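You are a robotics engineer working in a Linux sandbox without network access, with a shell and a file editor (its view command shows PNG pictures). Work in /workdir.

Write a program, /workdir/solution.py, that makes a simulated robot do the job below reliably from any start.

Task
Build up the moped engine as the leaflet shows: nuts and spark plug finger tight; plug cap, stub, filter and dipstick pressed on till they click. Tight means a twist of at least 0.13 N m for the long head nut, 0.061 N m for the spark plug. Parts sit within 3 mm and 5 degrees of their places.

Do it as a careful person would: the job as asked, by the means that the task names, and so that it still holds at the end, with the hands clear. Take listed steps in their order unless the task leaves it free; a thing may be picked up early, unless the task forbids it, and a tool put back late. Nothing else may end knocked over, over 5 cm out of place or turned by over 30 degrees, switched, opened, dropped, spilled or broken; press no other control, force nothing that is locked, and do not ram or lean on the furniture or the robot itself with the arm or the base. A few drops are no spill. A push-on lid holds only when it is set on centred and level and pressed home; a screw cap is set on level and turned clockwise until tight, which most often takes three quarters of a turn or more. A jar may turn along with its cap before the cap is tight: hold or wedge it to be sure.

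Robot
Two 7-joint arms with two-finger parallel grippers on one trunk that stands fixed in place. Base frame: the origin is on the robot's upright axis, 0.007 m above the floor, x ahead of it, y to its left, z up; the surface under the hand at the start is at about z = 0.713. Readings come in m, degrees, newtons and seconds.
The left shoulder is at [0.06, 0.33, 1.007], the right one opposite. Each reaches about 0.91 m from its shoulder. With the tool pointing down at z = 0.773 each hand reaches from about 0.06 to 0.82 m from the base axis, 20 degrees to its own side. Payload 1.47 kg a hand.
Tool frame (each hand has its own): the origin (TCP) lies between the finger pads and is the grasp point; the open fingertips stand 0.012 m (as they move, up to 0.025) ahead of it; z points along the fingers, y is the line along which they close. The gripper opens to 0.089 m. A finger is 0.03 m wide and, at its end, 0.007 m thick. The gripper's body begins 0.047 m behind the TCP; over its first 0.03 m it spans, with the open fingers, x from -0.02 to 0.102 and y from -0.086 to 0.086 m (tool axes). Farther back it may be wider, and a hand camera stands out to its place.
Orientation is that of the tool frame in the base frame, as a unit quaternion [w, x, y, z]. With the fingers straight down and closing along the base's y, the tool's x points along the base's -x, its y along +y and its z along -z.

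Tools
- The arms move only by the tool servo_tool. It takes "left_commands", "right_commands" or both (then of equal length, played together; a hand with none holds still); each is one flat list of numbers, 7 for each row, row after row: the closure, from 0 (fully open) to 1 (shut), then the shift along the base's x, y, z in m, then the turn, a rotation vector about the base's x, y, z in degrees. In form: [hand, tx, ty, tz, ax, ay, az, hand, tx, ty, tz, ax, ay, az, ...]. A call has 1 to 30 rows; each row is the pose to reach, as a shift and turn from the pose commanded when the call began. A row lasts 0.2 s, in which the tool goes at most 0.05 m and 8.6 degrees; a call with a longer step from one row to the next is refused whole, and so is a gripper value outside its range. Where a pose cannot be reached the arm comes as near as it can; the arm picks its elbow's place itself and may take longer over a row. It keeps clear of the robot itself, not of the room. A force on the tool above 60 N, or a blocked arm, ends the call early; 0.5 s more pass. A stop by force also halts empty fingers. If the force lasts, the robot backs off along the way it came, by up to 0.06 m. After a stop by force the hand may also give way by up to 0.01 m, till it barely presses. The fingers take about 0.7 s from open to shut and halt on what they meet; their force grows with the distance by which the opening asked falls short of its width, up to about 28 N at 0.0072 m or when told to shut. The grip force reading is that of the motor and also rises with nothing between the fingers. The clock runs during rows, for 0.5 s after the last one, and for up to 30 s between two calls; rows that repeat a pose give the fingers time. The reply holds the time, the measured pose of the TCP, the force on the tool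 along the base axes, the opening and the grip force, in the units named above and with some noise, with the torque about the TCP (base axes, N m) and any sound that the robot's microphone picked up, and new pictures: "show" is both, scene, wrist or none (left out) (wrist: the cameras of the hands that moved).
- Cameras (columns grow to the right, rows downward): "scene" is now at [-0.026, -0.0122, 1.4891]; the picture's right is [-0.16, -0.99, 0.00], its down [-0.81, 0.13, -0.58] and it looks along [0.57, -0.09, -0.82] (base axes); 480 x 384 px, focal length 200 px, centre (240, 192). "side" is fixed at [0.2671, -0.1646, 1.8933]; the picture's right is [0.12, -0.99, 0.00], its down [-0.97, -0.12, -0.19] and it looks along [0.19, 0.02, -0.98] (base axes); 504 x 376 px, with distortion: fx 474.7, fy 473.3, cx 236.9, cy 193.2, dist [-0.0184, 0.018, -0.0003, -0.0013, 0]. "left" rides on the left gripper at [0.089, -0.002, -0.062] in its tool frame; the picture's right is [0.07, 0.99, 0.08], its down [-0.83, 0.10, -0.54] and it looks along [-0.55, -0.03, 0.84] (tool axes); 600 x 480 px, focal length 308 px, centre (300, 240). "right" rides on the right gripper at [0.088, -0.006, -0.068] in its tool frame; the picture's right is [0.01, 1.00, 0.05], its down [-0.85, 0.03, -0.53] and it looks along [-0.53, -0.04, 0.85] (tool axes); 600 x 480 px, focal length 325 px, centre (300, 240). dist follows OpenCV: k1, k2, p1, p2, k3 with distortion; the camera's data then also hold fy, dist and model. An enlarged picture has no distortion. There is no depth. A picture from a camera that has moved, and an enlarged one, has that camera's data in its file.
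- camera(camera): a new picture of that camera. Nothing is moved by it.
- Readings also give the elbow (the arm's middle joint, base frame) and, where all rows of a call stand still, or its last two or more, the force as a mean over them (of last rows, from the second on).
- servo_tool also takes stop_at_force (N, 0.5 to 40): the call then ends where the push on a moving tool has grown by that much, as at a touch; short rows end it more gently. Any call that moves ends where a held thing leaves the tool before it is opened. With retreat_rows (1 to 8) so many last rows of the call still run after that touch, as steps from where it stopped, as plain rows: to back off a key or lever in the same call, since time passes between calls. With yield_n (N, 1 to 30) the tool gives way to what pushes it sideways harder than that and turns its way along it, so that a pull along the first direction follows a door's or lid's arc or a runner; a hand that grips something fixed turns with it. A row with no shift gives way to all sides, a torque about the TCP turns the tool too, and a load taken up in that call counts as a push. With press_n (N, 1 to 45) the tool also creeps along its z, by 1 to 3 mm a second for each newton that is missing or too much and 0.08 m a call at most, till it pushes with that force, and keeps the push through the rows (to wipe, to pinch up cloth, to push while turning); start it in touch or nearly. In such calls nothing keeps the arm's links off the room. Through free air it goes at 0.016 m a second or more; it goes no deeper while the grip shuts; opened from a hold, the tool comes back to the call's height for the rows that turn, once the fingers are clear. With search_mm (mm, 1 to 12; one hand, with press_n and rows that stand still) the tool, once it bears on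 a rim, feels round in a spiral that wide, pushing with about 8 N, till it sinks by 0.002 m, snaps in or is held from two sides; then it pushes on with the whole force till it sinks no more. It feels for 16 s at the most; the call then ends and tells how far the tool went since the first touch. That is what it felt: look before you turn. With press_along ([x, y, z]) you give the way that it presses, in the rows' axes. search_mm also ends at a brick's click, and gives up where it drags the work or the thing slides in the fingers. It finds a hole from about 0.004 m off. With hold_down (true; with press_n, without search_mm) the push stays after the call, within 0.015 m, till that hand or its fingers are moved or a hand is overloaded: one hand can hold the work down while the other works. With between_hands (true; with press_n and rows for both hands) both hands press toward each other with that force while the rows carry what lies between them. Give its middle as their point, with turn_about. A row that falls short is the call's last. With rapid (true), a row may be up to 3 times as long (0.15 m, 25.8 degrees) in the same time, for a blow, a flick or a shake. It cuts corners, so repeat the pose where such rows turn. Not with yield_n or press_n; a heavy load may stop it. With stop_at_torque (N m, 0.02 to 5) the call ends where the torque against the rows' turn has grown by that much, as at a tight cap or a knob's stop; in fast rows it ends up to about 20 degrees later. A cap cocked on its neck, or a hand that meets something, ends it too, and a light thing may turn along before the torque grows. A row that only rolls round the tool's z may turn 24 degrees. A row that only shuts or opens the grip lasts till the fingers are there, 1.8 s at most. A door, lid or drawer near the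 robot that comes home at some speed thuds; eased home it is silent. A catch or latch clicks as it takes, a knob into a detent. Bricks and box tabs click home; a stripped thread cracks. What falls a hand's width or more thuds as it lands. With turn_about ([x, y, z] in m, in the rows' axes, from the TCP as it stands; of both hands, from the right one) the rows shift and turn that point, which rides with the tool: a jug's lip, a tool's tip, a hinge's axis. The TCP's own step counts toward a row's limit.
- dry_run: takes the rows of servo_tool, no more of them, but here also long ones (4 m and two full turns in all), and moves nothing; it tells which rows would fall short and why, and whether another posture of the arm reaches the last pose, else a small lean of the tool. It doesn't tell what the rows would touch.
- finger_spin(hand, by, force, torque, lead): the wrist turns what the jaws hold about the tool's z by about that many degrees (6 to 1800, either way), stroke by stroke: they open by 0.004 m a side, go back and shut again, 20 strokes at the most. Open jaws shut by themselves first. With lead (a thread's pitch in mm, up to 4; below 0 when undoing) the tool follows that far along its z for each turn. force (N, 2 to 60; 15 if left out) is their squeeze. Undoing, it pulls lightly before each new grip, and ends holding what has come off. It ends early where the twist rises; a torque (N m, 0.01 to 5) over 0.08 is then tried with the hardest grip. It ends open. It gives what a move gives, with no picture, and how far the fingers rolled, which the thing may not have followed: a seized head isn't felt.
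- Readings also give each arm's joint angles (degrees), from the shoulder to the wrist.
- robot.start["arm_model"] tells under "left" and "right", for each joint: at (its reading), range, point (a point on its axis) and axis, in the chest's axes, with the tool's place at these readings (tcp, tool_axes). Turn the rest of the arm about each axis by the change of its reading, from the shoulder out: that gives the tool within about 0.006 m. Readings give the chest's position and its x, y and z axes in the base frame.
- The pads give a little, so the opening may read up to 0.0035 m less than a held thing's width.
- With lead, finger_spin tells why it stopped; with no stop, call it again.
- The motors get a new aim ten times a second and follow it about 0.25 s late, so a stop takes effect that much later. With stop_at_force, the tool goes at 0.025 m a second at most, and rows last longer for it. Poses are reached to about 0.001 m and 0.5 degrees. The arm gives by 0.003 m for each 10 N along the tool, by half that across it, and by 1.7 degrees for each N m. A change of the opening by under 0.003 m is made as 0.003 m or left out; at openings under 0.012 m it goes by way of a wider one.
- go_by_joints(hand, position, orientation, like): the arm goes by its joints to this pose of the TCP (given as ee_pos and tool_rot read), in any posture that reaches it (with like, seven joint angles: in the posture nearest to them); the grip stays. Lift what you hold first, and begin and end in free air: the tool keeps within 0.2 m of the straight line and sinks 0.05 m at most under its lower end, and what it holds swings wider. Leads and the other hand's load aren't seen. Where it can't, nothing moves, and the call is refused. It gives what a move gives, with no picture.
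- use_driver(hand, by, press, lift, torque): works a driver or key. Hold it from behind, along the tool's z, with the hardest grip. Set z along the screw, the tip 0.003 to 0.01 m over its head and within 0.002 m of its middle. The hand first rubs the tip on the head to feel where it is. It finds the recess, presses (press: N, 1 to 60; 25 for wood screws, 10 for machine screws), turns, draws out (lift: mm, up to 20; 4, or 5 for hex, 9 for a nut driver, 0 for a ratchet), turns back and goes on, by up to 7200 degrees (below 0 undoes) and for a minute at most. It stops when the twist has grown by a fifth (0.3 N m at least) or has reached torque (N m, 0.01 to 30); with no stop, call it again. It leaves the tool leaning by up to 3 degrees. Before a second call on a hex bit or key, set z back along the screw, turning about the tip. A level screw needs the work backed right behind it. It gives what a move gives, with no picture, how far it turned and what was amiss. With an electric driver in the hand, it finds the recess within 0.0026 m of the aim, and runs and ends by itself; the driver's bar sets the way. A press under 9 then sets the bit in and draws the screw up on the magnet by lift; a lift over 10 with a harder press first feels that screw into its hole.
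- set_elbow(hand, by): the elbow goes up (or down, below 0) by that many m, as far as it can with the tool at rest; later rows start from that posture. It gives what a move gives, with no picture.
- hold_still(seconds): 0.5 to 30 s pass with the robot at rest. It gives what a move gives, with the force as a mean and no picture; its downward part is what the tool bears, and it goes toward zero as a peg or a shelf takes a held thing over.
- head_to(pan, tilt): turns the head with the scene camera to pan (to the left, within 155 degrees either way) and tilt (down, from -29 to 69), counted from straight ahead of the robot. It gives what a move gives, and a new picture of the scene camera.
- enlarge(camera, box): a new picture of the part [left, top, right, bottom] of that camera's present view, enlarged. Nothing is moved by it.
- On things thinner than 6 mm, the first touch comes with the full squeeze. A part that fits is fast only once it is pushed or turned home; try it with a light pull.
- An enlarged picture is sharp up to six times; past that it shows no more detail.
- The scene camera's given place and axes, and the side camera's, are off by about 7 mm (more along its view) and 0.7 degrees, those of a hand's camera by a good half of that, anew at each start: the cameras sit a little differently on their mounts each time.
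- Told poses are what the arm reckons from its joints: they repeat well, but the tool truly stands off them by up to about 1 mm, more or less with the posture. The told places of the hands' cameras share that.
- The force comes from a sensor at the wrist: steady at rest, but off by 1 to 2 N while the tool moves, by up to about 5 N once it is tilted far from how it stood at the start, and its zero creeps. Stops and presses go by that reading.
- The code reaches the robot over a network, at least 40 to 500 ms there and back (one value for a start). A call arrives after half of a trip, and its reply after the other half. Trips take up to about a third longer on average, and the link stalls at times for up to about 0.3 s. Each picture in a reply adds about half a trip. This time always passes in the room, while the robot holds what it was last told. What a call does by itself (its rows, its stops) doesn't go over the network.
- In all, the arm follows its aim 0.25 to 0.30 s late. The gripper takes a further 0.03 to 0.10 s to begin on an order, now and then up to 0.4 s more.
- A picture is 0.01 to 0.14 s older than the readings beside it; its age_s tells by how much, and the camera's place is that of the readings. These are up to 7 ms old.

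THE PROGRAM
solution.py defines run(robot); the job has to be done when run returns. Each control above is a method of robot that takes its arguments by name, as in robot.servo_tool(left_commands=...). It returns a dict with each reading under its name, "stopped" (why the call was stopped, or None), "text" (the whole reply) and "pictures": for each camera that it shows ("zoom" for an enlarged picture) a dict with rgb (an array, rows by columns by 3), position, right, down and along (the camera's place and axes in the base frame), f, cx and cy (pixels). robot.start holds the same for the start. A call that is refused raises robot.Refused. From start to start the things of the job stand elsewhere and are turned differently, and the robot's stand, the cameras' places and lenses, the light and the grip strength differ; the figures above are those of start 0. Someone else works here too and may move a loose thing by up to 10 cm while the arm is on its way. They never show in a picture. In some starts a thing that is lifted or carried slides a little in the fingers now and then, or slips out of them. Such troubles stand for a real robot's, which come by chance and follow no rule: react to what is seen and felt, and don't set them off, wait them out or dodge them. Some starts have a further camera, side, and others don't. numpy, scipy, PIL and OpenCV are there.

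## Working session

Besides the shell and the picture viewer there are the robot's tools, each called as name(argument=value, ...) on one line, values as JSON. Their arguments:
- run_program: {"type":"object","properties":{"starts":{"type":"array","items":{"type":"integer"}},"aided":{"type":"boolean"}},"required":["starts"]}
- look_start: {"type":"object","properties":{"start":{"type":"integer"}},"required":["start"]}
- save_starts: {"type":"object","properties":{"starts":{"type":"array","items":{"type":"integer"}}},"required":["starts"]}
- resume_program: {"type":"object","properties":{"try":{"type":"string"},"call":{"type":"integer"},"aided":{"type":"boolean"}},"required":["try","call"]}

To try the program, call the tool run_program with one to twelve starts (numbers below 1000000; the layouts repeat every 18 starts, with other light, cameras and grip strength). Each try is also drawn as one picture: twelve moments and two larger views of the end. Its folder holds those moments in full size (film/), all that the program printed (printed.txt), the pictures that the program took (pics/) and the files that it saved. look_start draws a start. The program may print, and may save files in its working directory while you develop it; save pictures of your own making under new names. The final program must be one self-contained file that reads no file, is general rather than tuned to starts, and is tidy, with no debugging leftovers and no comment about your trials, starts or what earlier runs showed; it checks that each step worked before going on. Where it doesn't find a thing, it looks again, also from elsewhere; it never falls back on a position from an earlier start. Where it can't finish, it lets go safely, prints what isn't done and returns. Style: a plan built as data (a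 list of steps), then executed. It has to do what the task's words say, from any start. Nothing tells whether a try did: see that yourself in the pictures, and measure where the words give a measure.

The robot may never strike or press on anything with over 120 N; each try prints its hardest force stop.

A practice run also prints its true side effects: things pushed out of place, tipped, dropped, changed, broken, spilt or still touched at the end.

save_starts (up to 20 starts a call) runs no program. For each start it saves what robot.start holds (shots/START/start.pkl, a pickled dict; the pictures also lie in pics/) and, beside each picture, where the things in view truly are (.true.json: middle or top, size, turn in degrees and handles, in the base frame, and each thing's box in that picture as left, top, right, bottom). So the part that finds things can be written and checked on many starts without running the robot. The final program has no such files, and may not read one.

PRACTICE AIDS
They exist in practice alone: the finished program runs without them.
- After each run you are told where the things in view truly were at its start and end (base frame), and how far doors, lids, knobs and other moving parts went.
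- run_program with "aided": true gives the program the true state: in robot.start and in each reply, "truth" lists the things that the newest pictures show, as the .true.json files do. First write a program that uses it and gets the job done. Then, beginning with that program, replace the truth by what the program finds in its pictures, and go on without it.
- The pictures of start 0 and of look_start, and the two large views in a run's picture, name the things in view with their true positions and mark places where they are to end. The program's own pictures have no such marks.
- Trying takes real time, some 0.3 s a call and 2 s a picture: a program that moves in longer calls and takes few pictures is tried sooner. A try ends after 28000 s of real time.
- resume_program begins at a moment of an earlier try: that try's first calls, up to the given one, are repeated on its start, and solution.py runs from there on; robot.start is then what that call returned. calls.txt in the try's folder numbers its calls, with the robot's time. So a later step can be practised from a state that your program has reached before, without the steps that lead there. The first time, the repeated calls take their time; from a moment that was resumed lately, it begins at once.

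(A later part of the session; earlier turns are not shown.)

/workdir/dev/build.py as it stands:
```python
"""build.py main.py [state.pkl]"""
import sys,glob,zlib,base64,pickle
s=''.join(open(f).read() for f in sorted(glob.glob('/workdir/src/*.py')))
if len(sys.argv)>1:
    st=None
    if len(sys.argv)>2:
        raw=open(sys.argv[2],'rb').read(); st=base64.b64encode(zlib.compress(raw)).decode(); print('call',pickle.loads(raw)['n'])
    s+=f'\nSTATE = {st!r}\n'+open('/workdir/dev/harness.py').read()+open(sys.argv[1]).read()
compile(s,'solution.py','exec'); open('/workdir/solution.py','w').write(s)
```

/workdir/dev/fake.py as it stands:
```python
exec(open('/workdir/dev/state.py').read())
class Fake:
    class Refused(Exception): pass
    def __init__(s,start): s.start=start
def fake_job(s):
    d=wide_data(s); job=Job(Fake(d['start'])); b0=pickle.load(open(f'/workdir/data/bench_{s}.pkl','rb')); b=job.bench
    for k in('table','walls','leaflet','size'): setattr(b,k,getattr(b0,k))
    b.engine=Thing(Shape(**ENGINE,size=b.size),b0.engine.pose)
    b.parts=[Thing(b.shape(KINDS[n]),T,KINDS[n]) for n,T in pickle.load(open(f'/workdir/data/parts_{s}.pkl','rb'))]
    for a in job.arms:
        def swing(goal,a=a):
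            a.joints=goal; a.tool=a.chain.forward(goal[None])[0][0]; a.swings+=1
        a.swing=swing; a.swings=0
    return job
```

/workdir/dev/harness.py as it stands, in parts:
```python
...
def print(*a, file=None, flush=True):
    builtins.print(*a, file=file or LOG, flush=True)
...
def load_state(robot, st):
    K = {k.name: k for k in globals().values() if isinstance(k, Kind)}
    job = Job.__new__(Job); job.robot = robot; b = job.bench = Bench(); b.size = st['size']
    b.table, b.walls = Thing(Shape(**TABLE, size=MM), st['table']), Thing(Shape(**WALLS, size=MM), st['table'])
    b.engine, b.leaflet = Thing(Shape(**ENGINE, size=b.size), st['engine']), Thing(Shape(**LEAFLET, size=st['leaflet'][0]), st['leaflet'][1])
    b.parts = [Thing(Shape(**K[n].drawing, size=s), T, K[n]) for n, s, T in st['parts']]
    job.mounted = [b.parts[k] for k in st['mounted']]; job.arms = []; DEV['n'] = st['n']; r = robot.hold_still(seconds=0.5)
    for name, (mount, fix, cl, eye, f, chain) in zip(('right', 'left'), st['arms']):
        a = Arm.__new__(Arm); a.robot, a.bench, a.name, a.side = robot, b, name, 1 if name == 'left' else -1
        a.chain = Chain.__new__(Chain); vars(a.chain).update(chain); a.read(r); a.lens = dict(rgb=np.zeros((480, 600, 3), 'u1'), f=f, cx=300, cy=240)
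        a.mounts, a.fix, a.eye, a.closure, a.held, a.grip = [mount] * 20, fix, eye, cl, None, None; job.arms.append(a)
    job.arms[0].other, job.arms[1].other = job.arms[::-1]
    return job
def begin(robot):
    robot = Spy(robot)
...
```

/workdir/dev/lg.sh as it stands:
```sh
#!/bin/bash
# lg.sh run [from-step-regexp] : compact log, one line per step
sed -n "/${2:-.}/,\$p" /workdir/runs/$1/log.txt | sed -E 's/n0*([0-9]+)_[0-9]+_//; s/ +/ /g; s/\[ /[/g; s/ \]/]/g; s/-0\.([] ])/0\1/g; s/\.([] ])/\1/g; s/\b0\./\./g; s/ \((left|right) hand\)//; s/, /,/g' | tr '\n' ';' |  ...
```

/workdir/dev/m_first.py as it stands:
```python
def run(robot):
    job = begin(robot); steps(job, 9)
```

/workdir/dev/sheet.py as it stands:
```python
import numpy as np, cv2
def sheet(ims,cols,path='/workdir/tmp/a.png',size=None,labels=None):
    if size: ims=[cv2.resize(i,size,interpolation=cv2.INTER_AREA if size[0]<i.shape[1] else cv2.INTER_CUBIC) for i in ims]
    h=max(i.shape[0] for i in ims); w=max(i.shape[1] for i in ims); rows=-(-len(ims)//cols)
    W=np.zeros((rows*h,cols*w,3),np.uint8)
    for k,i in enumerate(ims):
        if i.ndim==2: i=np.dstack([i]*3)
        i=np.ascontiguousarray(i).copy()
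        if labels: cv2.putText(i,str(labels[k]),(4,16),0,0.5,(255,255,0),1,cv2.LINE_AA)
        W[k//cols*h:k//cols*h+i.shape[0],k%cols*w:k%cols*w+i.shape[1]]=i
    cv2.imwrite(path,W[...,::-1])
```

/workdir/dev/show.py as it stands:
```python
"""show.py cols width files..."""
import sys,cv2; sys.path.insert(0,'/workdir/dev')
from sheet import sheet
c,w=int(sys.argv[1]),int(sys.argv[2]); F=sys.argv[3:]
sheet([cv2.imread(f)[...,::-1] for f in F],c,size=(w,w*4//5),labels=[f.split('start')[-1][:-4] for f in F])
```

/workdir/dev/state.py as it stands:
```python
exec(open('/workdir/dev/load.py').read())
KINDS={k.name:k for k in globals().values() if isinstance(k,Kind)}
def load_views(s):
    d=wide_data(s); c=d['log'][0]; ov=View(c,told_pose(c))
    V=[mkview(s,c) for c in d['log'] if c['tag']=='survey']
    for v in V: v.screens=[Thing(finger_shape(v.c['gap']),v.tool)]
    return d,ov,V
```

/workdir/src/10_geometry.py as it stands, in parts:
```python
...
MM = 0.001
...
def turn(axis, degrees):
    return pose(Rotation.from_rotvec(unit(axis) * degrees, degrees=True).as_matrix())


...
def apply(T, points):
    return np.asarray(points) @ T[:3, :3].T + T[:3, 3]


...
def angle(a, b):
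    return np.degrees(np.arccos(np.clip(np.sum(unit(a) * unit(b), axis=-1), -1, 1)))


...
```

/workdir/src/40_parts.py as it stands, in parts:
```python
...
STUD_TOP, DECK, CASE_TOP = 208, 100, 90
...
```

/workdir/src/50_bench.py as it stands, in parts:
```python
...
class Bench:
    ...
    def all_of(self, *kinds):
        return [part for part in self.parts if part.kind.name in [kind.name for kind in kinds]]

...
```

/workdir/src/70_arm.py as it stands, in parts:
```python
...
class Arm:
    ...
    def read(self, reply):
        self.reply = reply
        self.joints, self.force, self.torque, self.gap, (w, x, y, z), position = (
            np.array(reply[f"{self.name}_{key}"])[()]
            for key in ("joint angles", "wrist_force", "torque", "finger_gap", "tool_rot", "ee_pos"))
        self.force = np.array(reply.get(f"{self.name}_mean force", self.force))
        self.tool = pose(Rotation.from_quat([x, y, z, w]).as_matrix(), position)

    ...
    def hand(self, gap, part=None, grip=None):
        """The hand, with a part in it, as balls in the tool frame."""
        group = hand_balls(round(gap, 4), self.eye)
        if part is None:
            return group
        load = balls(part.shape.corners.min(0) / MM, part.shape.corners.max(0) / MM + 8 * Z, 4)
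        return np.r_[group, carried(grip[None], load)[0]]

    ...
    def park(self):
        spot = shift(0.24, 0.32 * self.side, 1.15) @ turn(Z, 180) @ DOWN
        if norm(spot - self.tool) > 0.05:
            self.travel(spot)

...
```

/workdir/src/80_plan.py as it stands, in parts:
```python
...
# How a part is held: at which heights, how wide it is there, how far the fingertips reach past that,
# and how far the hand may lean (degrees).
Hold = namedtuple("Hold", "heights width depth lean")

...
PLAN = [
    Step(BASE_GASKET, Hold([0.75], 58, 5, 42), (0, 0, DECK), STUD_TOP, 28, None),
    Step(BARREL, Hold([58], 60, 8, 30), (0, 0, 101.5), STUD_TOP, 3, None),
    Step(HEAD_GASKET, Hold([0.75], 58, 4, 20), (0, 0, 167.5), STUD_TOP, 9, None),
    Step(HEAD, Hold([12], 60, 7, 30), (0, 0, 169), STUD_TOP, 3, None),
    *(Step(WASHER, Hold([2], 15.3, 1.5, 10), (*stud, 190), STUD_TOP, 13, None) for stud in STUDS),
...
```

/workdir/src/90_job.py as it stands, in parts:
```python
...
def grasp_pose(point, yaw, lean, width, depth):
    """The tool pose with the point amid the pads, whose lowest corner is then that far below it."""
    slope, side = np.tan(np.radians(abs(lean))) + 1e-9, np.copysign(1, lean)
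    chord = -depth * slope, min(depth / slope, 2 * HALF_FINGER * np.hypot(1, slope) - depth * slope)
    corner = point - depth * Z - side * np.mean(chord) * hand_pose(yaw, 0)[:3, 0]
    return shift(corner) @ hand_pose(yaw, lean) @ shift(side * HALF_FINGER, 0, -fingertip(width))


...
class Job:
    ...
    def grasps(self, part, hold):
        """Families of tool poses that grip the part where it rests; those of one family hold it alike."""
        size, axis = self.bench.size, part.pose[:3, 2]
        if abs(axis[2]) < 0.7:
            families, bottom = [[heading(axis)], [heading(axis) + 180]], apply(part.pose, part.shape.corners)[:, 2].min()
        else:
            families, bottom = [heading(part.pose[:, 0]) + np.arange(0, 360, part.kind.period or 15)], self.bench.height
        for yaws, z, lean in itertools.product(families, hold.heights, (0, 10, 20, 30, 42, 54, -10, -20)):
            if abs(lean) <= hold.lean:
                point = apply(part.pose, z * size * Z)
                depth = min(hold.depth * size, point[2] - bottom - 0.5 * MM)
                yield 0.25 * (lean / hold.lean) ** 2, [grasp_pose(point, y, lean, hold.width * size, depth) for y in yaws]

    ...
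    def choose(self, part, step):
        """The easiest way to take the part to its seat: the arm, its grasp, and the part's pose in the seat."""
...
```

View /workdir/tmp/a.png

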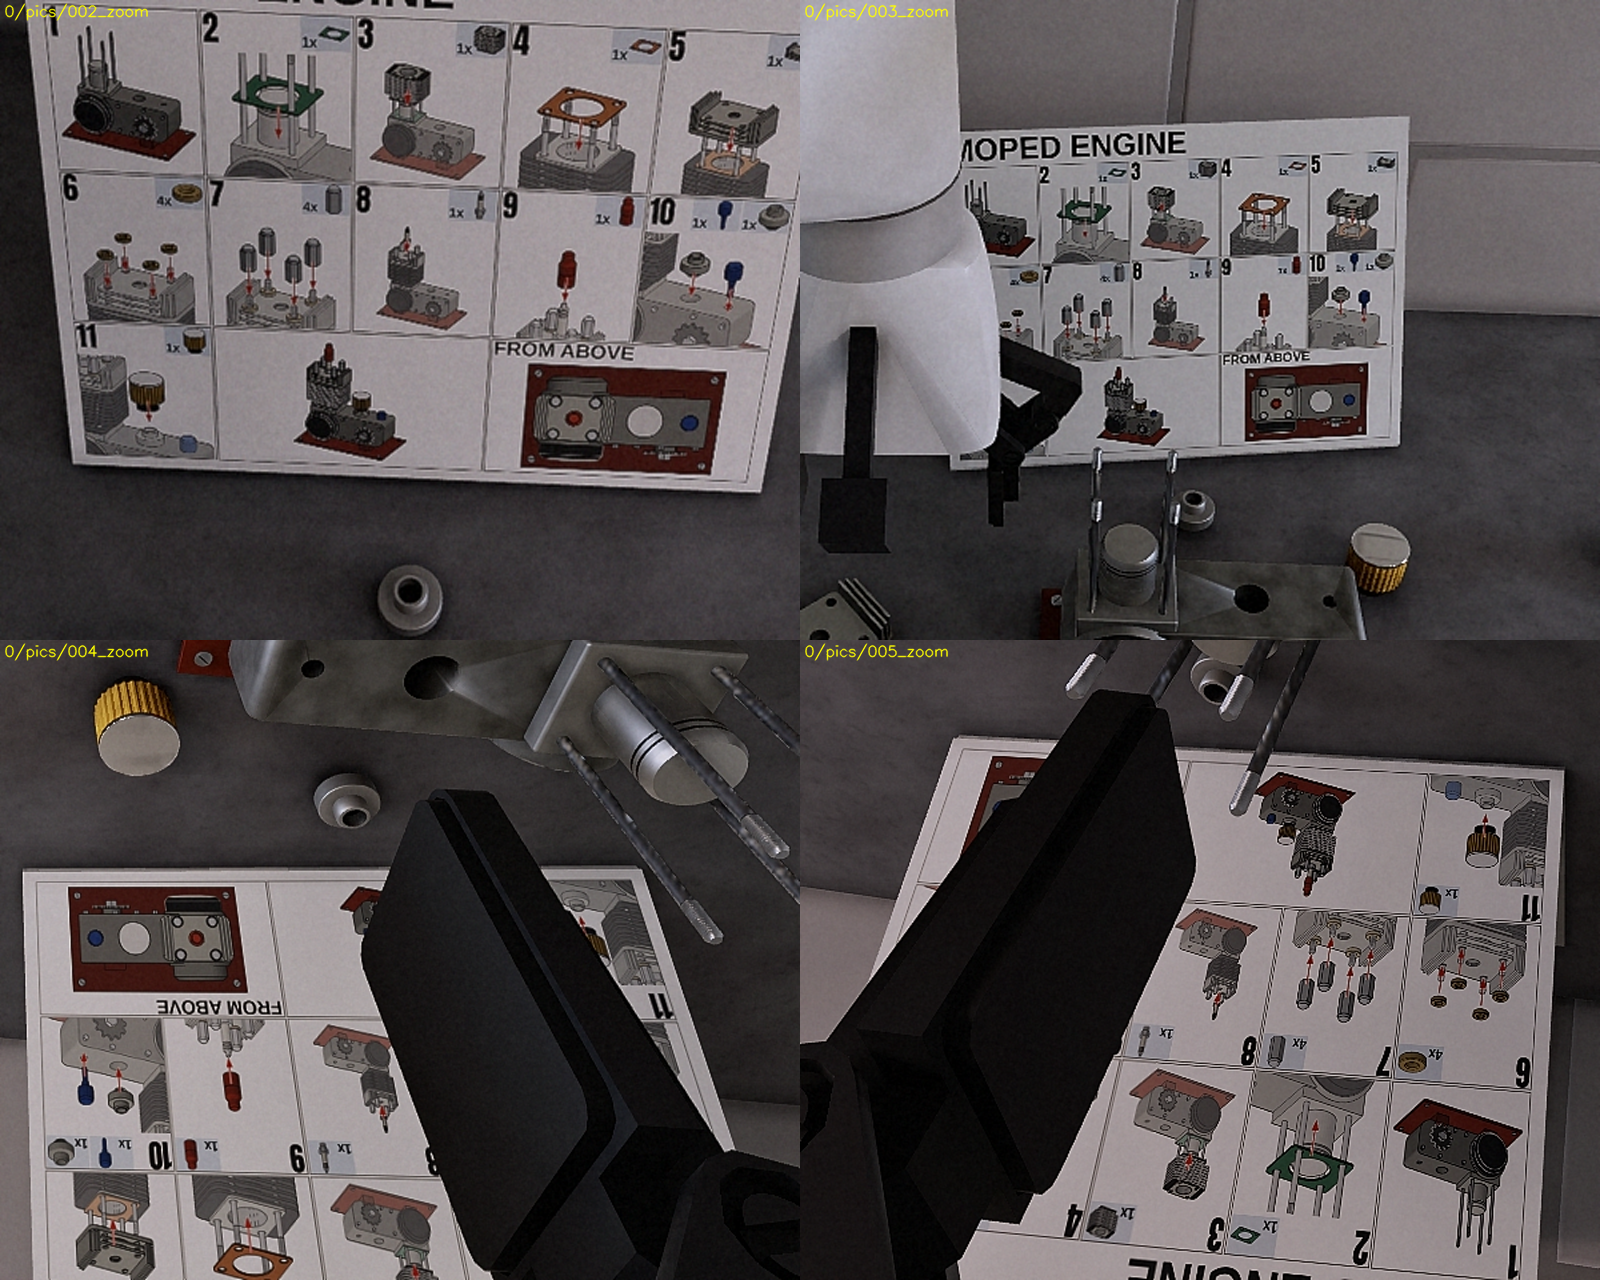

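```bash
cd /workdir && python3 - <<'E'
import re
p='src/80_plan.py'; s=open(p).read()
s=s.replace('''# and how far the hand may lean (degrees).
Hold = namedtuple("Hold", "heights width depth lean")''','''# how far the hand may lean (degrees), and how far the grip lies from the middle toward the leaning hand.
Hold = namedtuple("Hold", "heights width depth lean aside", defaults=[0])''')
s=s.replace("Hold([0.75], 58, 5, 42), (0, 0, DECK), STUD_TOP, 28","Hold([0.75], 58, 5, 54, 13), (0, 0, DECK), STUD_TOP, 24")
open(p,'w').write(s)
p='src/90_job.py'; s=open(p).read()
s=s.replace('''[grasp_pose(point, y, lean, hold.width * size, depth) for y in yaws]''','''[
                    grasp_pose(apply(turn(Z, y), np.sign(lean) * hold.aside * size * X) + point, y, lean, hold.width * size, depth) for y in yaws]''')
open(p,'w').write(s)
p='dev/harness.py'; s=open(p).read()
s=s.replace("job.arms.append(a)","a.aim = a.tool; job.arms.append(a)").replace("    return job\ndef begin","    job.last = job.arms[0]\n    return job\ndef begin")
open(p,'w').write(s)
E
cat > dev/t_one.py <<'E'
exec(open('/workdir/dev/fake.py').read())
for s in map(int,sys.argv[1:]):
    job=fake_job(s); t0=time.time(); out=f'{s}'
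    for a in job.arms: a.park()
    step=PLAN[0]
    part=next(p for p in job.bench.all_of(step.kind) if p not in job.mounted)
    cost,arm,grasp,seat=job.choose(part,step)
    print(s,round(job.bench.size/MM,3),round(cost,2),arm and arm.name,grasp is not None and round(angle(grasp[:3,2],-Z)),round(time.time()-t0),flush=True)
E
cat dev/par.sh; bash dev/par.sh dev/t_one.py
```

```text
#!/bin/bash
(python $1 18 19 20 21 22 23 24 25 26 > tmp/o1 2>&1 & python $1 27 28 29 30 31 32 33 34 35 > tmp/o2 2>&1; wait; cat tmp/o1 tmp/o2)
18 1.04 0.42 left 42 1
19 1.037 0.85 left 42 1
20 1.011 0.42 left 42 1
21 1.013 0.56 left 42 1
22 0.936 0.52 right 42 1
23 0.942 0.45 left 42 1
24 1.025 0.44 left 42 0
25 1.024 0.65 left 42 1
26 1.021 0.42 left 42 1
27 0.998 0.41 right 42 1
28 0.938 0.68 left 42 1
29 0.954 0.6 left 42 1
30 0.94 0.46 left 42 0
31 0.964 0.43 left 42 1
32 1.004 0.42 left 42 1
33 1.014 0.53 left 42 1
34 0.928 0.45 right 42 1
35 1.054 0.59 left 42 1
```

```bash
cd /workdir && python3 dev/build.py dev/m_first.py
```

```text
(no output)
```

run_program(starts=[18,23,29], aided=true)

```text
start 18: the program ran to its end; ended at 254 s after 155 calls; force stops 0; side effects: none; picture: runs/014_start18/film.png
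truly, at the start (base frame, m): base gasket middle [0.379, 0.221, 0.729], turned 72.0 degrees; finned cylinder barrel middle [0.395, -0.002, 0.747], turned 68.0 degrees; copper head gasket middle [0.362, 0.108, 0.729], turned -100.0 degrees; cylinder head middle [0.551, 0.169, 0.73], turned 130.0 degrees; thick washer middle [0.354, -0.354, 0.732], turned -71.0 degrees; thick washer middle [0.358, -0.401, 0.732], turned -102.0 degrees; thick washer middle [0.36, -0.449, 0.732], turned -68.0 degrees; thick washer middle [0.362, -0.497, 0.732], turned -72.0 degrees; long head nut middle [0.501, -0.26, 0.72], turned 113.0 degrees; long head nut middle [0.423, -0.149, 0.72], turned -57.0 degrees; long head nut middle [0.657, -0.553, 0.72], turned -27.0 degrees; long head nut middle [0.395, -0.22, 0.72], turned -37.0 degrees; spark plug middle [0.539, -0.504, 0.722], turned 178.0 degrees; spark plug cap middle [0.346, -0.248, 0.724], turned 56.0 degrees; intake stub middle [0.69, -0.128, 0.728], turned -50.0 degrees; air filter middle [0.626, -0.27, 0.737], turned 147.0 degrees
truly, at the end (base frame, m): base gasket middle [0.54, -0.06, 0.821], turned 88.0 degrees; finned cylinder barrel middle [0.539, -0.061, 0.856], turned 88.0 degrees; copper head gasket middle [0.539, -0.06, 0.892], turned -92.0 degrees; cylinder head middle [0.54, -0.061, 0.909], turned 88.0 degrees; thick washer middle [0.354, -0.354, 0.732], turned -71.0 degrees; thick washer middle [0.358, -0.401, 0.732], turned -102.0 degrees; thick washer middle [0.36, -0.449, 0.732], turned -68.0 degrees; thick washer middle [0.362, -0.497, 0.732], turned -72.0 degrees; long head nut middle [0.501, -0.26, 0.72], turned 113.0 degrees; long head nut middle [0.423, -0.149, 0.72], turned -57.0 degrees; long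 head nut middle [0.657, -0.553, 0.72], turned -27.0 degrees; long head nut middle [0.395, -0.22, 0.72], turned -37.0 degrees; spark plug middle [0.539, -0.504, 0.722], turned 178.0 degrees; spark plug cap middle [0.346, -0.248, 0.724], turned 56.0 degrees; intake stub middle [0.69, -0.128, 0.728], turned -50.0 degrees; air filter middle [0.626, -0.27, 0.737], turned 147.0 degrees

start 23: the program ran to its end; ended at 375 s after 261 calls; force stops 0; side effects: eng nut1 is still touched; picture: runs/014_start23/film.png
truly, at the start (base frame, m): base gasket middle [0.325, 0.4, 0.734], turned -88.0 degrees; finned cylinder barrel middle [0.525, 0.297, 0.749], turned 117.0 degrees; copper head gasket middle [0.353, 0.303, 0.734], turned -76.0 degrees; cylinder head middle [0.55, 0.458, 0.733], turned -18.0 degrees; thick washer middle [0.381, -0.114, 0.734], turned 120.0 degrees; thick washer middle [0.379, -0.157, 0.734], turned -90.0 degrees; thick washer middle [0.378, -0.201, 0.734], turned -82.0 degrees; thick washer middle [0.377, -0.244, 0.734], turned 70.0 degrees; long head nut middle [0.329, 0.162, 0.724], turned -172.0 degrees; long head nut middle [0.318, -0.007, 0.724], turned -134.0 degrees; long head nut middle [0.43, -0.276, 0.724], turned 137.0 degrees; long head nut middle [0.313, -0.203, 0.724], turned 50.0 degrees; spark plug middle [0.366, 0.061, 0.725], turned -144.0 degrees; spark plug cap middle [0.464, -0.314, 0.727], turned -8.0 degrees; intake stub middle [0.559, -0.33, 0.731], turned -89.0 degrees; air filter middle [0.6, 0.04, 0.739], turned 58.0 degrees
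truly, at the end (base frame, m): base gasket middle [0.49, 0.164, 0.813], turned -86.0 degrees; finned cylinder barrel middle [0.49, 0.166, 0.845], turned 94.0 degrees; copper head gasket middle [0.489, 0.166, 0.876], turned -86.0 degrees; cylinder head middle [0.49, 0.166, 0.892], turned -86.0 degrees; thick washer middle [0.47, 0.142, 0.9], turned 28.0 degrees; thick washer middle [0.509, 0.189, 0.9], turned -137.0 degrees; thick washer middle [0.512, 0.145, 0.9], turned -173.0 degrees; thick washer middle [0.468, 0.186, 0.9], turned -94.0 degrees; long head nut middle [0.329, 0.162, 0.724], turned -172.0 degrees; long head nut middle [0.318, -0.008, 0.754], turned -86.0 degrees; long head nut middle [0.43, -0.276, 0.724], turned 137.0 degrees; long head nut middle [0.313, -0.203, 0.724], turned 50.0 degrees; spark plug middle [0.366, 0.061, 0.725], turned -144.0 degrees; spark plug cap middle [0.464, -0.314, 0.727], turned -8.0 degrees; intake stub middle [0.559, -0.33, 0.731], turned -89.0 degrees; air filter middle [0.6, 0.04, 0.739], turned 58.0 degrees

start 29: the program ran to its end; ended at 286 s after 170 calls; force stops 0; side effects: none; picture: runs/014_start29/film.png
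truly, at the start (base frame, m): base gasket middle [0.315, 0.262, 0.736], turned -76.0 degrees; finned cylinder barrel middle [0.44, 0.23, 0.75], turned 5.0 degrees; copper head gasket middle [0.34, 0.163, 0.736], turned -76.0 degrees; cylinder head middle [0.63, 0.399, 0.734], turned 56.0 degrees; thick washer middle [0.35, -0.221, 0.736], turned -93.0 degrees; thick washer middle [0.347, -0.265, 0.736], turned -93.0 degrees; thick washer middle [0.345, -0.309, 0.736], turned -93.0 degrees; thick washer middle [0.343, -0.352, 0.736], turned -93.0 degrees; long head nut middle [0.548, -0.328, 0.725], turned 106.0 degrees; long head nut middle [0.467, -0.341, 0.725], turned -52.0 degrees; long head nut middle [0.393, 0.039, 0.725], turned 100.0 degrees; long head nut middle [0.403, -0.03, 0.725], turned -63.0 degrees; spark plug middle [0.421, -0.211, 0.727], turned -120.0 degrees; spark plug cap middle [0.406, -0.105, 0.728], turned -125.0 degrees; intake stub middle [0.575, -0.415, 0.732], turned 88.0 degrees; air filter middle [0.649, -0.037, 0.741], turned -31.0 degrees
truly, at the end (base frame, m): base gasket middle [0.503, 0.067, 0.848], turned 96.0 degrees; finned cylinder barrel middle [0.503, 0.066, 0.881], turned 96.0 degrees; copper head gasket middle [0.503, 0.066, 0.913], turned -85.0 degrees; cylinder head middle [0.503, 0.066, 0.929], turned 95.0 degrees; thick washer middle [0.35, -0.221, 0.736], turned -93.0 degrees; thick washer middle [0.347, -0.265, 0.736], turned -93.0 degrees; thick washer middle [0.345, -0.309, 0.736], turned -93.0 degrees; thick washer middle [0.343, -0.352, 0.736], turned -93.0 degrees; long head nut middle [0.548, -0.328, 0.725], turned 106.0 degrees; long head nut middle [0.467, -0.341, 0.725], turned -52.0 degrees; long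 head nut middle [0.393, 0.039, 0.725], turned 100.0 degrees; long head nut middle [0.403, -0.03, 0.725], turned -63.0 degrees; spark plug middle [0.421, -0.211, 0.727], turned -120.0 degrees; spark plug cap middle [0.406, -0.105, 0.728], turned -125.0 degrees; intake stub middle [0.575, -0.415, 0.732], turned 88.0 degrees; air filter middle [0.649, -0.037, 0.741], turned -31.0 degrees
```

```bash
cd /workdir && for s in 18 23 29; do bash dev/lg.sh 014_start$s; done
```

```text
survey 42 67.7 1.041 [.5391 -.0606 .7128] 21;
STEP 0 base gasket call 42 t 67.7 real 111; locate .96 [-.1 -.3 1.1] [0 0 -.2]; plan .49 right [.21 .63 -.74] [.03 .74 .67 .03 .67 -.74]; hover .96 [-.1 .1 0] [0 0 0]; gripped 58.0 [-1.41 -.97 .19]; grip .89 [0 .4 .4] [-.1 -.6 .2]; engine .01 [.2 .3 0] [0 0 0]; [59] row 22: F [.0,-.2,-1.7]; touched True lowest 3.5 at [.7 -.4 40.5] [0 -.2 -1.7]; [61] row 4: F [-.4,-.2,-.1]; touched True lowest 3.5 at [.3 1 41.4] [-.4 -.2 -.1]; [63] row 4: F [-.3,-.4,-.5]; touched True lowest 3.5 at [.1 .7 41.4] [-.3 -.4 -.5]; [65] row 4: F [.3,-.7,-.8]; touched True lowest 3.5 at [-1.2 -.1 41.1] [.3 -.7 -.8]; [67] row 4: F [.1,-.8,-.9]; touched True lowest 3.5 at [-.6 -.7 40.9] [.1 -.8 -.9]; [69] row 4: F [-1.0,-.9,.2]; touched True lowest 3.5 at [.9 -.1 41.8] [-1 -.9 .2]; after .45 [.1 -.3 28.9] [.1 .8 -.3];
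STEP 1 cylinder barrel call 73 t 142.8 real 172; locate .95 [.1 -.3 1] [0 0 -.1]; plan .09 right [0 0 -1] [.04 1 0 0 0 -1]; hover .92 [-.1 .1 -.4] [0 0 0]; gripped 59.8 [-.08 -.27 .65]; grip .80 [.5 -.2 -.4] [0 .1 0]; engine .22 [-.1 .1 .2] [0 0 .1]; [90] row 21: F [.7,.1,-2.7]; touched True lowest -2.9 at [.5 -.2 41.5] [.7 .1 -2.7]; [92] row 4: F [.7,.6,-2.3]; touched True lowest -2.9 at [-.1 .2 41] [.7 .6 -2.3]; [94] row 4: F [1.0,-.1,-2.5]; touched True lowest -2.9 at [-.1 .9 41.7] [1 -.1 -2.5]; [96] row 4: F [1.4,.6,-3.2]; touched True lowest -2.9 at [-.4 .3 41.6] [1.4 .6 -3.2]; [98] row 4: F [1.5,.9,-3.6]; touched True lowest -2.9 at [-.5 -.9 41.3] [1.5 .9 -3.6]; [100] row 4: F [.4,.6,-2.7]; touched True lowest -2.9 at [-.1 0 41.5] [.4 .6 -2.7]; after .83 [0 0 41.9] [.7 0 .2];
STEP 2 copper head gasket call 104 t 184.6 real 217; locate .96 [-.3 -.2 .4] [0 0 -.1]; plan .18 right [0 0 -1] [.04 1 0 0 0 -1]; hover .96 [0 0 -.1] [0 0 0]; gripped 58.0 [.19 -.09 .35]; grip .90 [0 0 -.2] [-.2 -.1 0]; engine .06 [-.4 -.2 .2] [0 0 0]; touched False lowest 9.4 at [-.1 1.2 11.1] [.2 -.4 3.1]; after .00 [0 0 -4] [0 0 0];
STEP 3 cylinder head call 125 t 212.8 real 252; locate .85 [.1 -.4 .4] [0 0 -.1]; plan .36 right [0 0 -1] [.04 1 0 0 0 -1]; hover .76 [-.2 0 -.6] [0 0 0]; gripped 59.8 [.08 -.11 .15]; grip .59 [.8 -.2 -1.4] [-.1 -1 0]; engine .01 [0 0 0] [0 0 0]; [142] row 17: F [.1,-.4,-3.1]; touched True lowest 3.1 at [0 .4 5.4] [.1 -.4 -3.1]; touched False lowest 3.1 at [.8 .6 5] [-1.3 -.9 -.1]; after .10 [0 -.1 24.1] [.6 .2 -.4];
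STEP 4 washer call 148 t 245.4 real 286; locate .78 [.3 .3 .2] [0 0 1.9]; TROUBLE no grasp; locate .81 [-.1 .1 1.1] [0 0 -4]; TROUBLE no grasp; locate .85 [0 .2 .8] [0 0 .4]; TROUBLE no grasp;TROUBLE gave up ['steps','do'];
survey 40 65.3 .941 [.4893 .1667 .7158] 21;
STEP 0 base gasket call 40 t 65.3 real 100; locate .96 [-.1 .4 -.4] [0 0 -.1]; plan .32 left [-.03 .67 -.74] [-.05 .74 .67 -.04 .67 -.74]; hover .95 [.1 0 0] [0 0 0]; gripped 58.2 [-.1 -.15 -.22]; grip .90 [.3 -.5 .4] [-.1 -.5 .2]; engine .13 [.3 .6 .2] [0 0 0]; [56] row 22: F [1.0,-.9,-5.9]; touched True lowest 2.1 at [.5 .3 36.2] [1 -.9 -5.9]; [58] row 3: F [1.1,-.8,-2.1]; touched True lowest 2.1 at [.7 -.2 37.4] [1.1 -.8 -2.1]; [60] row 4: F [.8,-.9,-3.9]; touched True lowest 2.1 at [-.4 .1 36.1] [.8 -.9 -3.9]; [62] row 4: F [.4,-.6,-2.4]; touched True lowest 2.1 at [-.3 .5 37.3] [.4 -.6 -2.4]; [64] row 4: F [3.7,-.8,-4.1]; touched True lowest 2.1 at [-.3 0 36.6] [3.7 -.8 -4.1]; [66] row 4: F [1.2,-.6,-2.6]; touched True lowest 2.1 at [.1 -.9 37] [1.2 -.6 -2.6]; after .76 [.2 -.5 37.8] [-.1 .3 .3];
STEP 1 cylinder barrel call 70 t 136.1 real 156; locate .94 [.2 -.2 .8] [0 0 -.1]; plan .05 left [0 0 -1] [-.06 1 0 0 0 -1]; hover .93 [-.1 -.1 .1] [0 0 0]; gripped 60.3 [-.43 -.08 .45]; grip .83 [-.3 -.4 1] [.2 .1 .1]; engine .39 [.4 -.6 .3] [0 0 .1]; [87] row 21: F [2.0,-1.1,-10.9]; touched True lowest -2.7 at [.3 -.1 34.7] [2 -1.1 -10.9]; [89] row 4: F [2.3,-1.0,-9.4]; touched True lowest -2.7 at [1 .2 32.7] [2.3 -1 -9.4]; [91] row 4: F [2.2,-1.9,-9.6]; touched True lowest -2.7 at [.1 .2 32.2] [2.2 -1.9 -9.6]; [93] row 4: F [4.7,-2.0,-8.2]; touched True lowest -2.7 at [.2 .4 31.6] [4.7 -2 -8.2]; [95] row 4: F [4.1,-1.6,-8.0]; touched True lowest -2.7 at [.2 0 30.8] [4.1 -1.6 -8]; [97] row 3: F [1.8,-1.3,-7.6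]; touched True lowest -2.7 at [-.2 -.5 31] [1.8 -1.3 -7.6]; after .86 [0 .3 2.1] [.1 .2 .7];
STEP 2 copper head gasket call 101 t 175.8 real 203; locate .96 [0 -.3 0] [0 0 0]; plan .21 left [-.04 .17 -.98] [-.06 .98 .17 -.01 .17 -.98]; hover .95 [-.1 -.1 0] [0 0 .1]; gripped 58.2 [-.2 -.27 -.19]; grip .88 [-1 -.5 .7] [-.2 .2 .1]; engine .30 [.3 -.7 .7] [0 0 0]; touched False lowest 5.0 at [.1 .1 5] [.1 0 -.3]; after .92 [-.6 .4 1.4] [-.1 .1 .6];
STEP 3 cylinder head call 122 t 202.6 real 233; locate .89 [.3 -.1 .1] [0 0 -.2]; plan .03 left [0 0 -1] [-.06 1 0 0 0 -1]; hover .81 [-.2 -.3 .5] [0 0 .1]; gripped 60.3 [-.23 -.13 -.09]; grip .53 [0 -.2 1.3] [.3 .1 0]; engine .18 [.3 -.7 .2] [0 0 .1]; [139] row 18: F [.2,-.6,-2.5]; touched True lowest -2.7 at [.7 0 2] [.2 -.6 -2.5]; after .82 [.5 .3 2.4] [-.4 -.1 .2];
STEP 4 washer call 143 t 228.2 real 262; locate .74 [.4 .7 0] [0 0 5.6]; plan .47 right [-.11 -.13 -.98] [.44 .88 .17 .08 .16 -.98]; hover .64 [.2 0 1.2] [0 0 2]; gripped 14.9 [.19 -.88 -.1]; grip .90 [-.5 0 .7] [.3 2.2 .1]; engine .33 [.3 .5 .7] [0 0 .1]; [160] row 4: F [-.3,-1.1,1.0]; touched True lowest 10.7 at [.1 -.4 18.1] [-.3 -1.1 1]; [162] row 5: F [.0,-.2,1.2]; touched True lowest 10.7 at [.5 1.3 18.8] [0 -.2 1.2]; [164] row 5: F [.1,-.1,1.1]; touched True lowest 10.7 at [-.1 .8 18.9] [.1 -.1 1.1]; touched False lowest 10.7 at [-.4 -1.1 10.8] [.9 -2.1 1]; after .31 [0 0 .1] [-.2 .1 .2];
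STEP 5 washer call 170 t 264.4 real 304; locate .75 [0 .5 .4] [0 0 5.5]; plan .43 right [-.17 .03 -.98] [.19 .97 .17 .03 .17 -.98]; hover .76 [.1 .2 2.4] [0 0 2]; gripped 14.4 [.01 -1.06 .4]; grip .85 [-.4 -.2 .5] [.5 2.6 .1]; engine .51 [-.1 -.2 0] [0 0 -.1]; [186] row 8: F [-.1,-.2,1.3]; touched True lowest 1.7 at [.5 0 5] [-.1 -.2 1.3]; after .77 [.2 0 4.7] [.1 0 -.1];
STEP 6 washer call 190 t 289.4 real 333; locate .88 [.6 .6 1] [0 0 1.1]; plan .65 right [-.17 .04 -.98] [-.32 .93 .17 -.06 .16 -.98]; hover .79 [0 0 -.7] [0 0 -.6]; gripped 15.3 [.05 -1.12 .23]; grip .84 [-.6 -.2 0] [.3 1.9 0]; engine .31 [0 0 .7] [0 0 -.2]; [206] row 4: F [.0,-1.2,.5]; touched True lowest 10.7 at [.7 -1 17.6] [0 -1.2 .5]; [208] row 4: F [.0,-.5,.8]; touched True lowest 10.7 at [.6 1.1 19.3] [0 -.5 .8]; [210] row 5: F [-.3,-.8,1.0]; touched True lowest 10.7 at [-.6 1.1 19.3] [-.3 -.8 1]; [212] row 5: F [-.1,-1.3,.7]; touched True lowest 10.7 at [-.3 -.3 18.1] [-.1 -1.3 .7]; touched False lowest 10.7 at [0 -1.3 11.2] [1.4 -1.4 1.2]; after .74 [-.1 -.2 5.6] [.2 -.3 .1];
STEP 7 washer call 218 t 322.0 real 373; locate .76 [.9 .2 .1] [0 0 .1]; plan .37 right [-.17 0 -.98] [-.06 .98 .17 -.01 .17 -.98]; hover .68 [0 .1 -.6] [0 0 .8]; gripped 14.9 [.12 -1.11 .16]; grip .90 [-.5 -.4 .7] [.3 1.6 0]; engine .40 [-.5 .2 0] [0 0 0]; [235] row 4: F [.0,-.6,.9]; touched True lowest 3.2 at [.3 1 18.9] [0 -.6 .9]; [237] row 4: F [-.1,-.7,.7]; touched True lowest 3.2 at [.9 -.4 18.2] [-.1 -.7 .7]; [239] row 4: F [-.2,-.5,1.4]; touched True lowest 3.2 at [-.3 2.2 18.9] [-.2 -.5 1.4]; [241] row 5: F [1.7,-1.4,1.2]; touched True lowest 3.2 at [-.1 -1.5 17.9] [1.7 -1.4 1.2]; [243] row 4: F [.0,-.5,.9]; touched True lowest 3.2 at [-1.1 .6 18.9] [0 -.5 .9]; [245] row 8: F [.6,-.8,.8]; touched True lowest 3.2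 at [.4 -1.5 4.2] [.6 -.8 .8]; after .71 [.3 -.1 6.1] [-.1 0 .4];
STEP 8 head nut call 249 t 358.8 real 441; locate .71 [-3.3 -3.1 1.9] [0 0 179]; plan .47 right [-.32 -.11 -.94] [-.32 -.11 .94 .89 .3 .34]; hover .67 [0 .1 1.6] [0 0 0]; gripped 14.9 [.29 -1.54 -.53]; [261] go_by_joints REFUSED it found no way there; nothing moved; TROUBLE the right arm refused: it found no way there; nothing moved;TROUBLE the right arm refused: it found no way there; nothing moved ['steps','do','insert','travel','swing','call'];
survey 40 69.7 .954 [.5016 .0668 .7185] 21;
STEP 0 base gasket call 40 t 69.7 real 102; locate .96 [-.2 -.1 .2] [0 0 -.3]; plan .73 left [.16 -.65 -.74] [-.07 .74 .67 -.06 .67 -.74]; hover .96 [.2 -.1 .2] [0 0 0]; gripped 57.9 [-.97 .7 -.16]; grip .90 [-2.5 -.4 4.4] [-.1 -7.3 -.1]; engine .14 [.1 .1 .1] [0 0 0]; [56] row 22: F [2.0,-2.0,-4.8]; touched True lowest .4 at [.1 -.5 36.3] [2 -2 -4.8]; [58] row 3: F [1.6,-1.3,-2.1]; touched True lowest .4 at [.8 .9 37.4] [1.6 -1.3 -2.1]; [60] row 4: F [1.2,-1.2,-1.7]; touched True lowest .4 at [-.3 .9 38.1] [1.2 -1.2 -1.7]; [62] row 4: F [1.9,-1.3,-1.6]; touched True lowest .4 at [-.9 0 37.4] [1.9 -1.3 -1.6]; [64] row 3: F [1.6,-1.4,-1.9]; touched True lowest .4 at [.2 -.4 38.1] [1.6 -1.4 -1.9]; [66] row 4: F [1.8,-1.6,-3.3]; touched True lowest .4 at [.5 -.7 37.9] [1.8 -1.6 -3.3]; after .89 [0 -.6 38] [.6 0 0];
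STEP 1 cylinder barrel call 70 t 153.7 real 170; locate .98 [-.3 -.2 .5] [0 0 -180]; plan .13 left [0 0 -1] [-.09 1 0 0 0 -1]; hover .94 [.1 0 -.6] [0 0 0]; gripped 59.9 [-.42 .05 .01]; grip .90 [-2.5 -.1 2.9] [-.1 -1.9 .1]; engine .27 [.1 -.4 -.1] [0 0 0]; [87] row 21: F [.9,-1.1,-4.1]; touched True lowest -2.6 at [-.1 -.5 37.7] [.9 -1.1 -4.1]; [89] row 3: F [-.2,-2.3,-4.2]; touched True lowest -2.6 at [0 -.3 37.9] [-.2 -2.3 -4.2]; [91] row 3: F [.5,-2.2,-3.8]; touched True lowest -2.6 at [.2 1 38] [.5 -2.2 -3.8]; [93] row 4: F [-.2,-.6,-2.8]; touched True lowest -2.6 at [-.5 .8 37.7] [-.2 -.6 -2.8]; [95] row 4: F [-.2,-.1,-2.9]; touched True lowest -2.6 at [-.8 0 37.6] [-.2 -.1 -2.9]; [97] row 3: F [.7,-.2,-2.9]; touched True lowest -2.6 at [.8 -.1 37.5] [.7 -.2 -2.9]; after .91 [.5 .1 38.2] [.3 1.1 -.2];
STEP 2 copper head gasket call 101 t 199.1 real 218; locate .97 [-.2 -.5 -.4] [0 0 -.2]; plan .38 left [-.04 .17 -.98] [-.09 .98 .17 -.02 .17 -.98]; hover .97 [-.1 .1 -.4] [0 0 0]; gripped 57.9 [-.36 -.4 -.57]; grip .94 [0 -.1 -.6] [.2 0 0]; engine .04 [.3 -.4 0] [0 0 0]; [118] row 3: F [-.1,-.4,-.2]; touched True lowest 8.6 at [0 -.1 40.5] [-.1 -.4 -.2]; [120] row 4: F [-.2,.0,-.2]; touched True lowest 8.6 at [.9 .7 40.4] [-.2 0 -.2]; [122] row 4: F [.8,-.4,-.7]; touched True lowest 8.6 at [.2 .3 39.8] [.8 -.4 -.7]; [124] row 4: F [-.5,.0,.5]; touched True lowest 8.6 at [-1.2 -.1 38.9] [-.5 0 .5]; [126] row 4: F [-.6,-.3,.3]; touched True lowest 8.6 at [-.8 -.6 39.1] [-.6 -.3 .3]; [128] row 4: F [-.2,-.1,-.3]; touched True lowest 8.6 at [.6 -.5 38.8] [-.2 -.1 -.3]; after .00 [0 0 -4] [0 0 0];
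STEP 3 cylinder head call 132 t 236.1 real 271; locate .84 [.2 -.2 -.1] [0 0 0]; plan .15 left [0 0 -1] [-.09 1 0 0 0 -1]; hover .82 [0 .1 -.2] [0 0 -.1]; gripped 59.9 [-.24 -.27 -.01]; grip .63 [.9 -.1 -.8] [-.1 -.6 -.1]; engine .00 [0 0 0] [0 0 0]; [149] row 4: F [.6,-.1,-1.4]; touched True lowest 2.9 at [.4 0 36.2] [.6 -.1 -1.4]; [151] row 4: F [.5,-.2,-.4]; touched True lowest 2.9 at [.4 .7 35.7] [.5 -.2 -.4]; [153] row 4: F [-.8,.3,-.4]; touched True lowest 2.9 at [-.1 .6 35.5] [-.8 .3 -.4]; [155] row 4: F [-.2,-.2,-.2]; touched True lowest 2.9 at [-.9 -.4 35.3] [-.2 -.2 -.2]; [157] row 4: F [.0,-.3,-1.0]; touched True lowest 2.9 at [-.7 -.3 34.7] [0 -.3 -1]; [159] row 3: F [.2,-.2,-.6]; touched True lowest 2.9 at [.9 -.3 34.6] [.2 -.2 -.6]; after .40 [-.2 .1 30.5] [-.3 0 .1];
STEP 4 washer call 163 t 273.9 real 331; locate .83 [.2 0 1] [0 0 1.1]; TROUBLE no grasp; locate .93 [.3 -.1 1.8] [0 0 .3]; TROUBLE no grasp; locate .94 [.1 .4 1] [0 0 -.3]; TROUBLE no grasp;TROUBLE gave up ['steps','do'];
```

```bash
cd /workdir && ls runs/014_start29/*.jpg | head -14; python3 dev/show.py 3 600 runs/014_start29/n*00[456]_*.jpg runs/014_start18/n*00[456]_*.jpg
```

```text
runs/014_start29/n0042_001_locate.jpg
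runs/014_start29/n0045_002_hover.jpg
runs/014_start29/n0053_003_grip.jpg
runs/014_start29/n0053_004_engine.jpg
runs/014_start29/n0067_005_in.jpg
runs/014_start29/n0070_006_after.jpg
runs/014_start29/n0073_007_locate.jpg
runs/014_start29/n0076_008_hover.jpg
runs/014_start29/n0084_009_grip.jpg
runs/014_start29/n0084_010_engine.jpg
runs/014_start29/n0098_011_in.jpg
runs/014_start29/n0101_012_after.jpg
runs/014_start29/n0104_013_locate.jpg
runs/014_start29/n0107_014_hover.jpg
```

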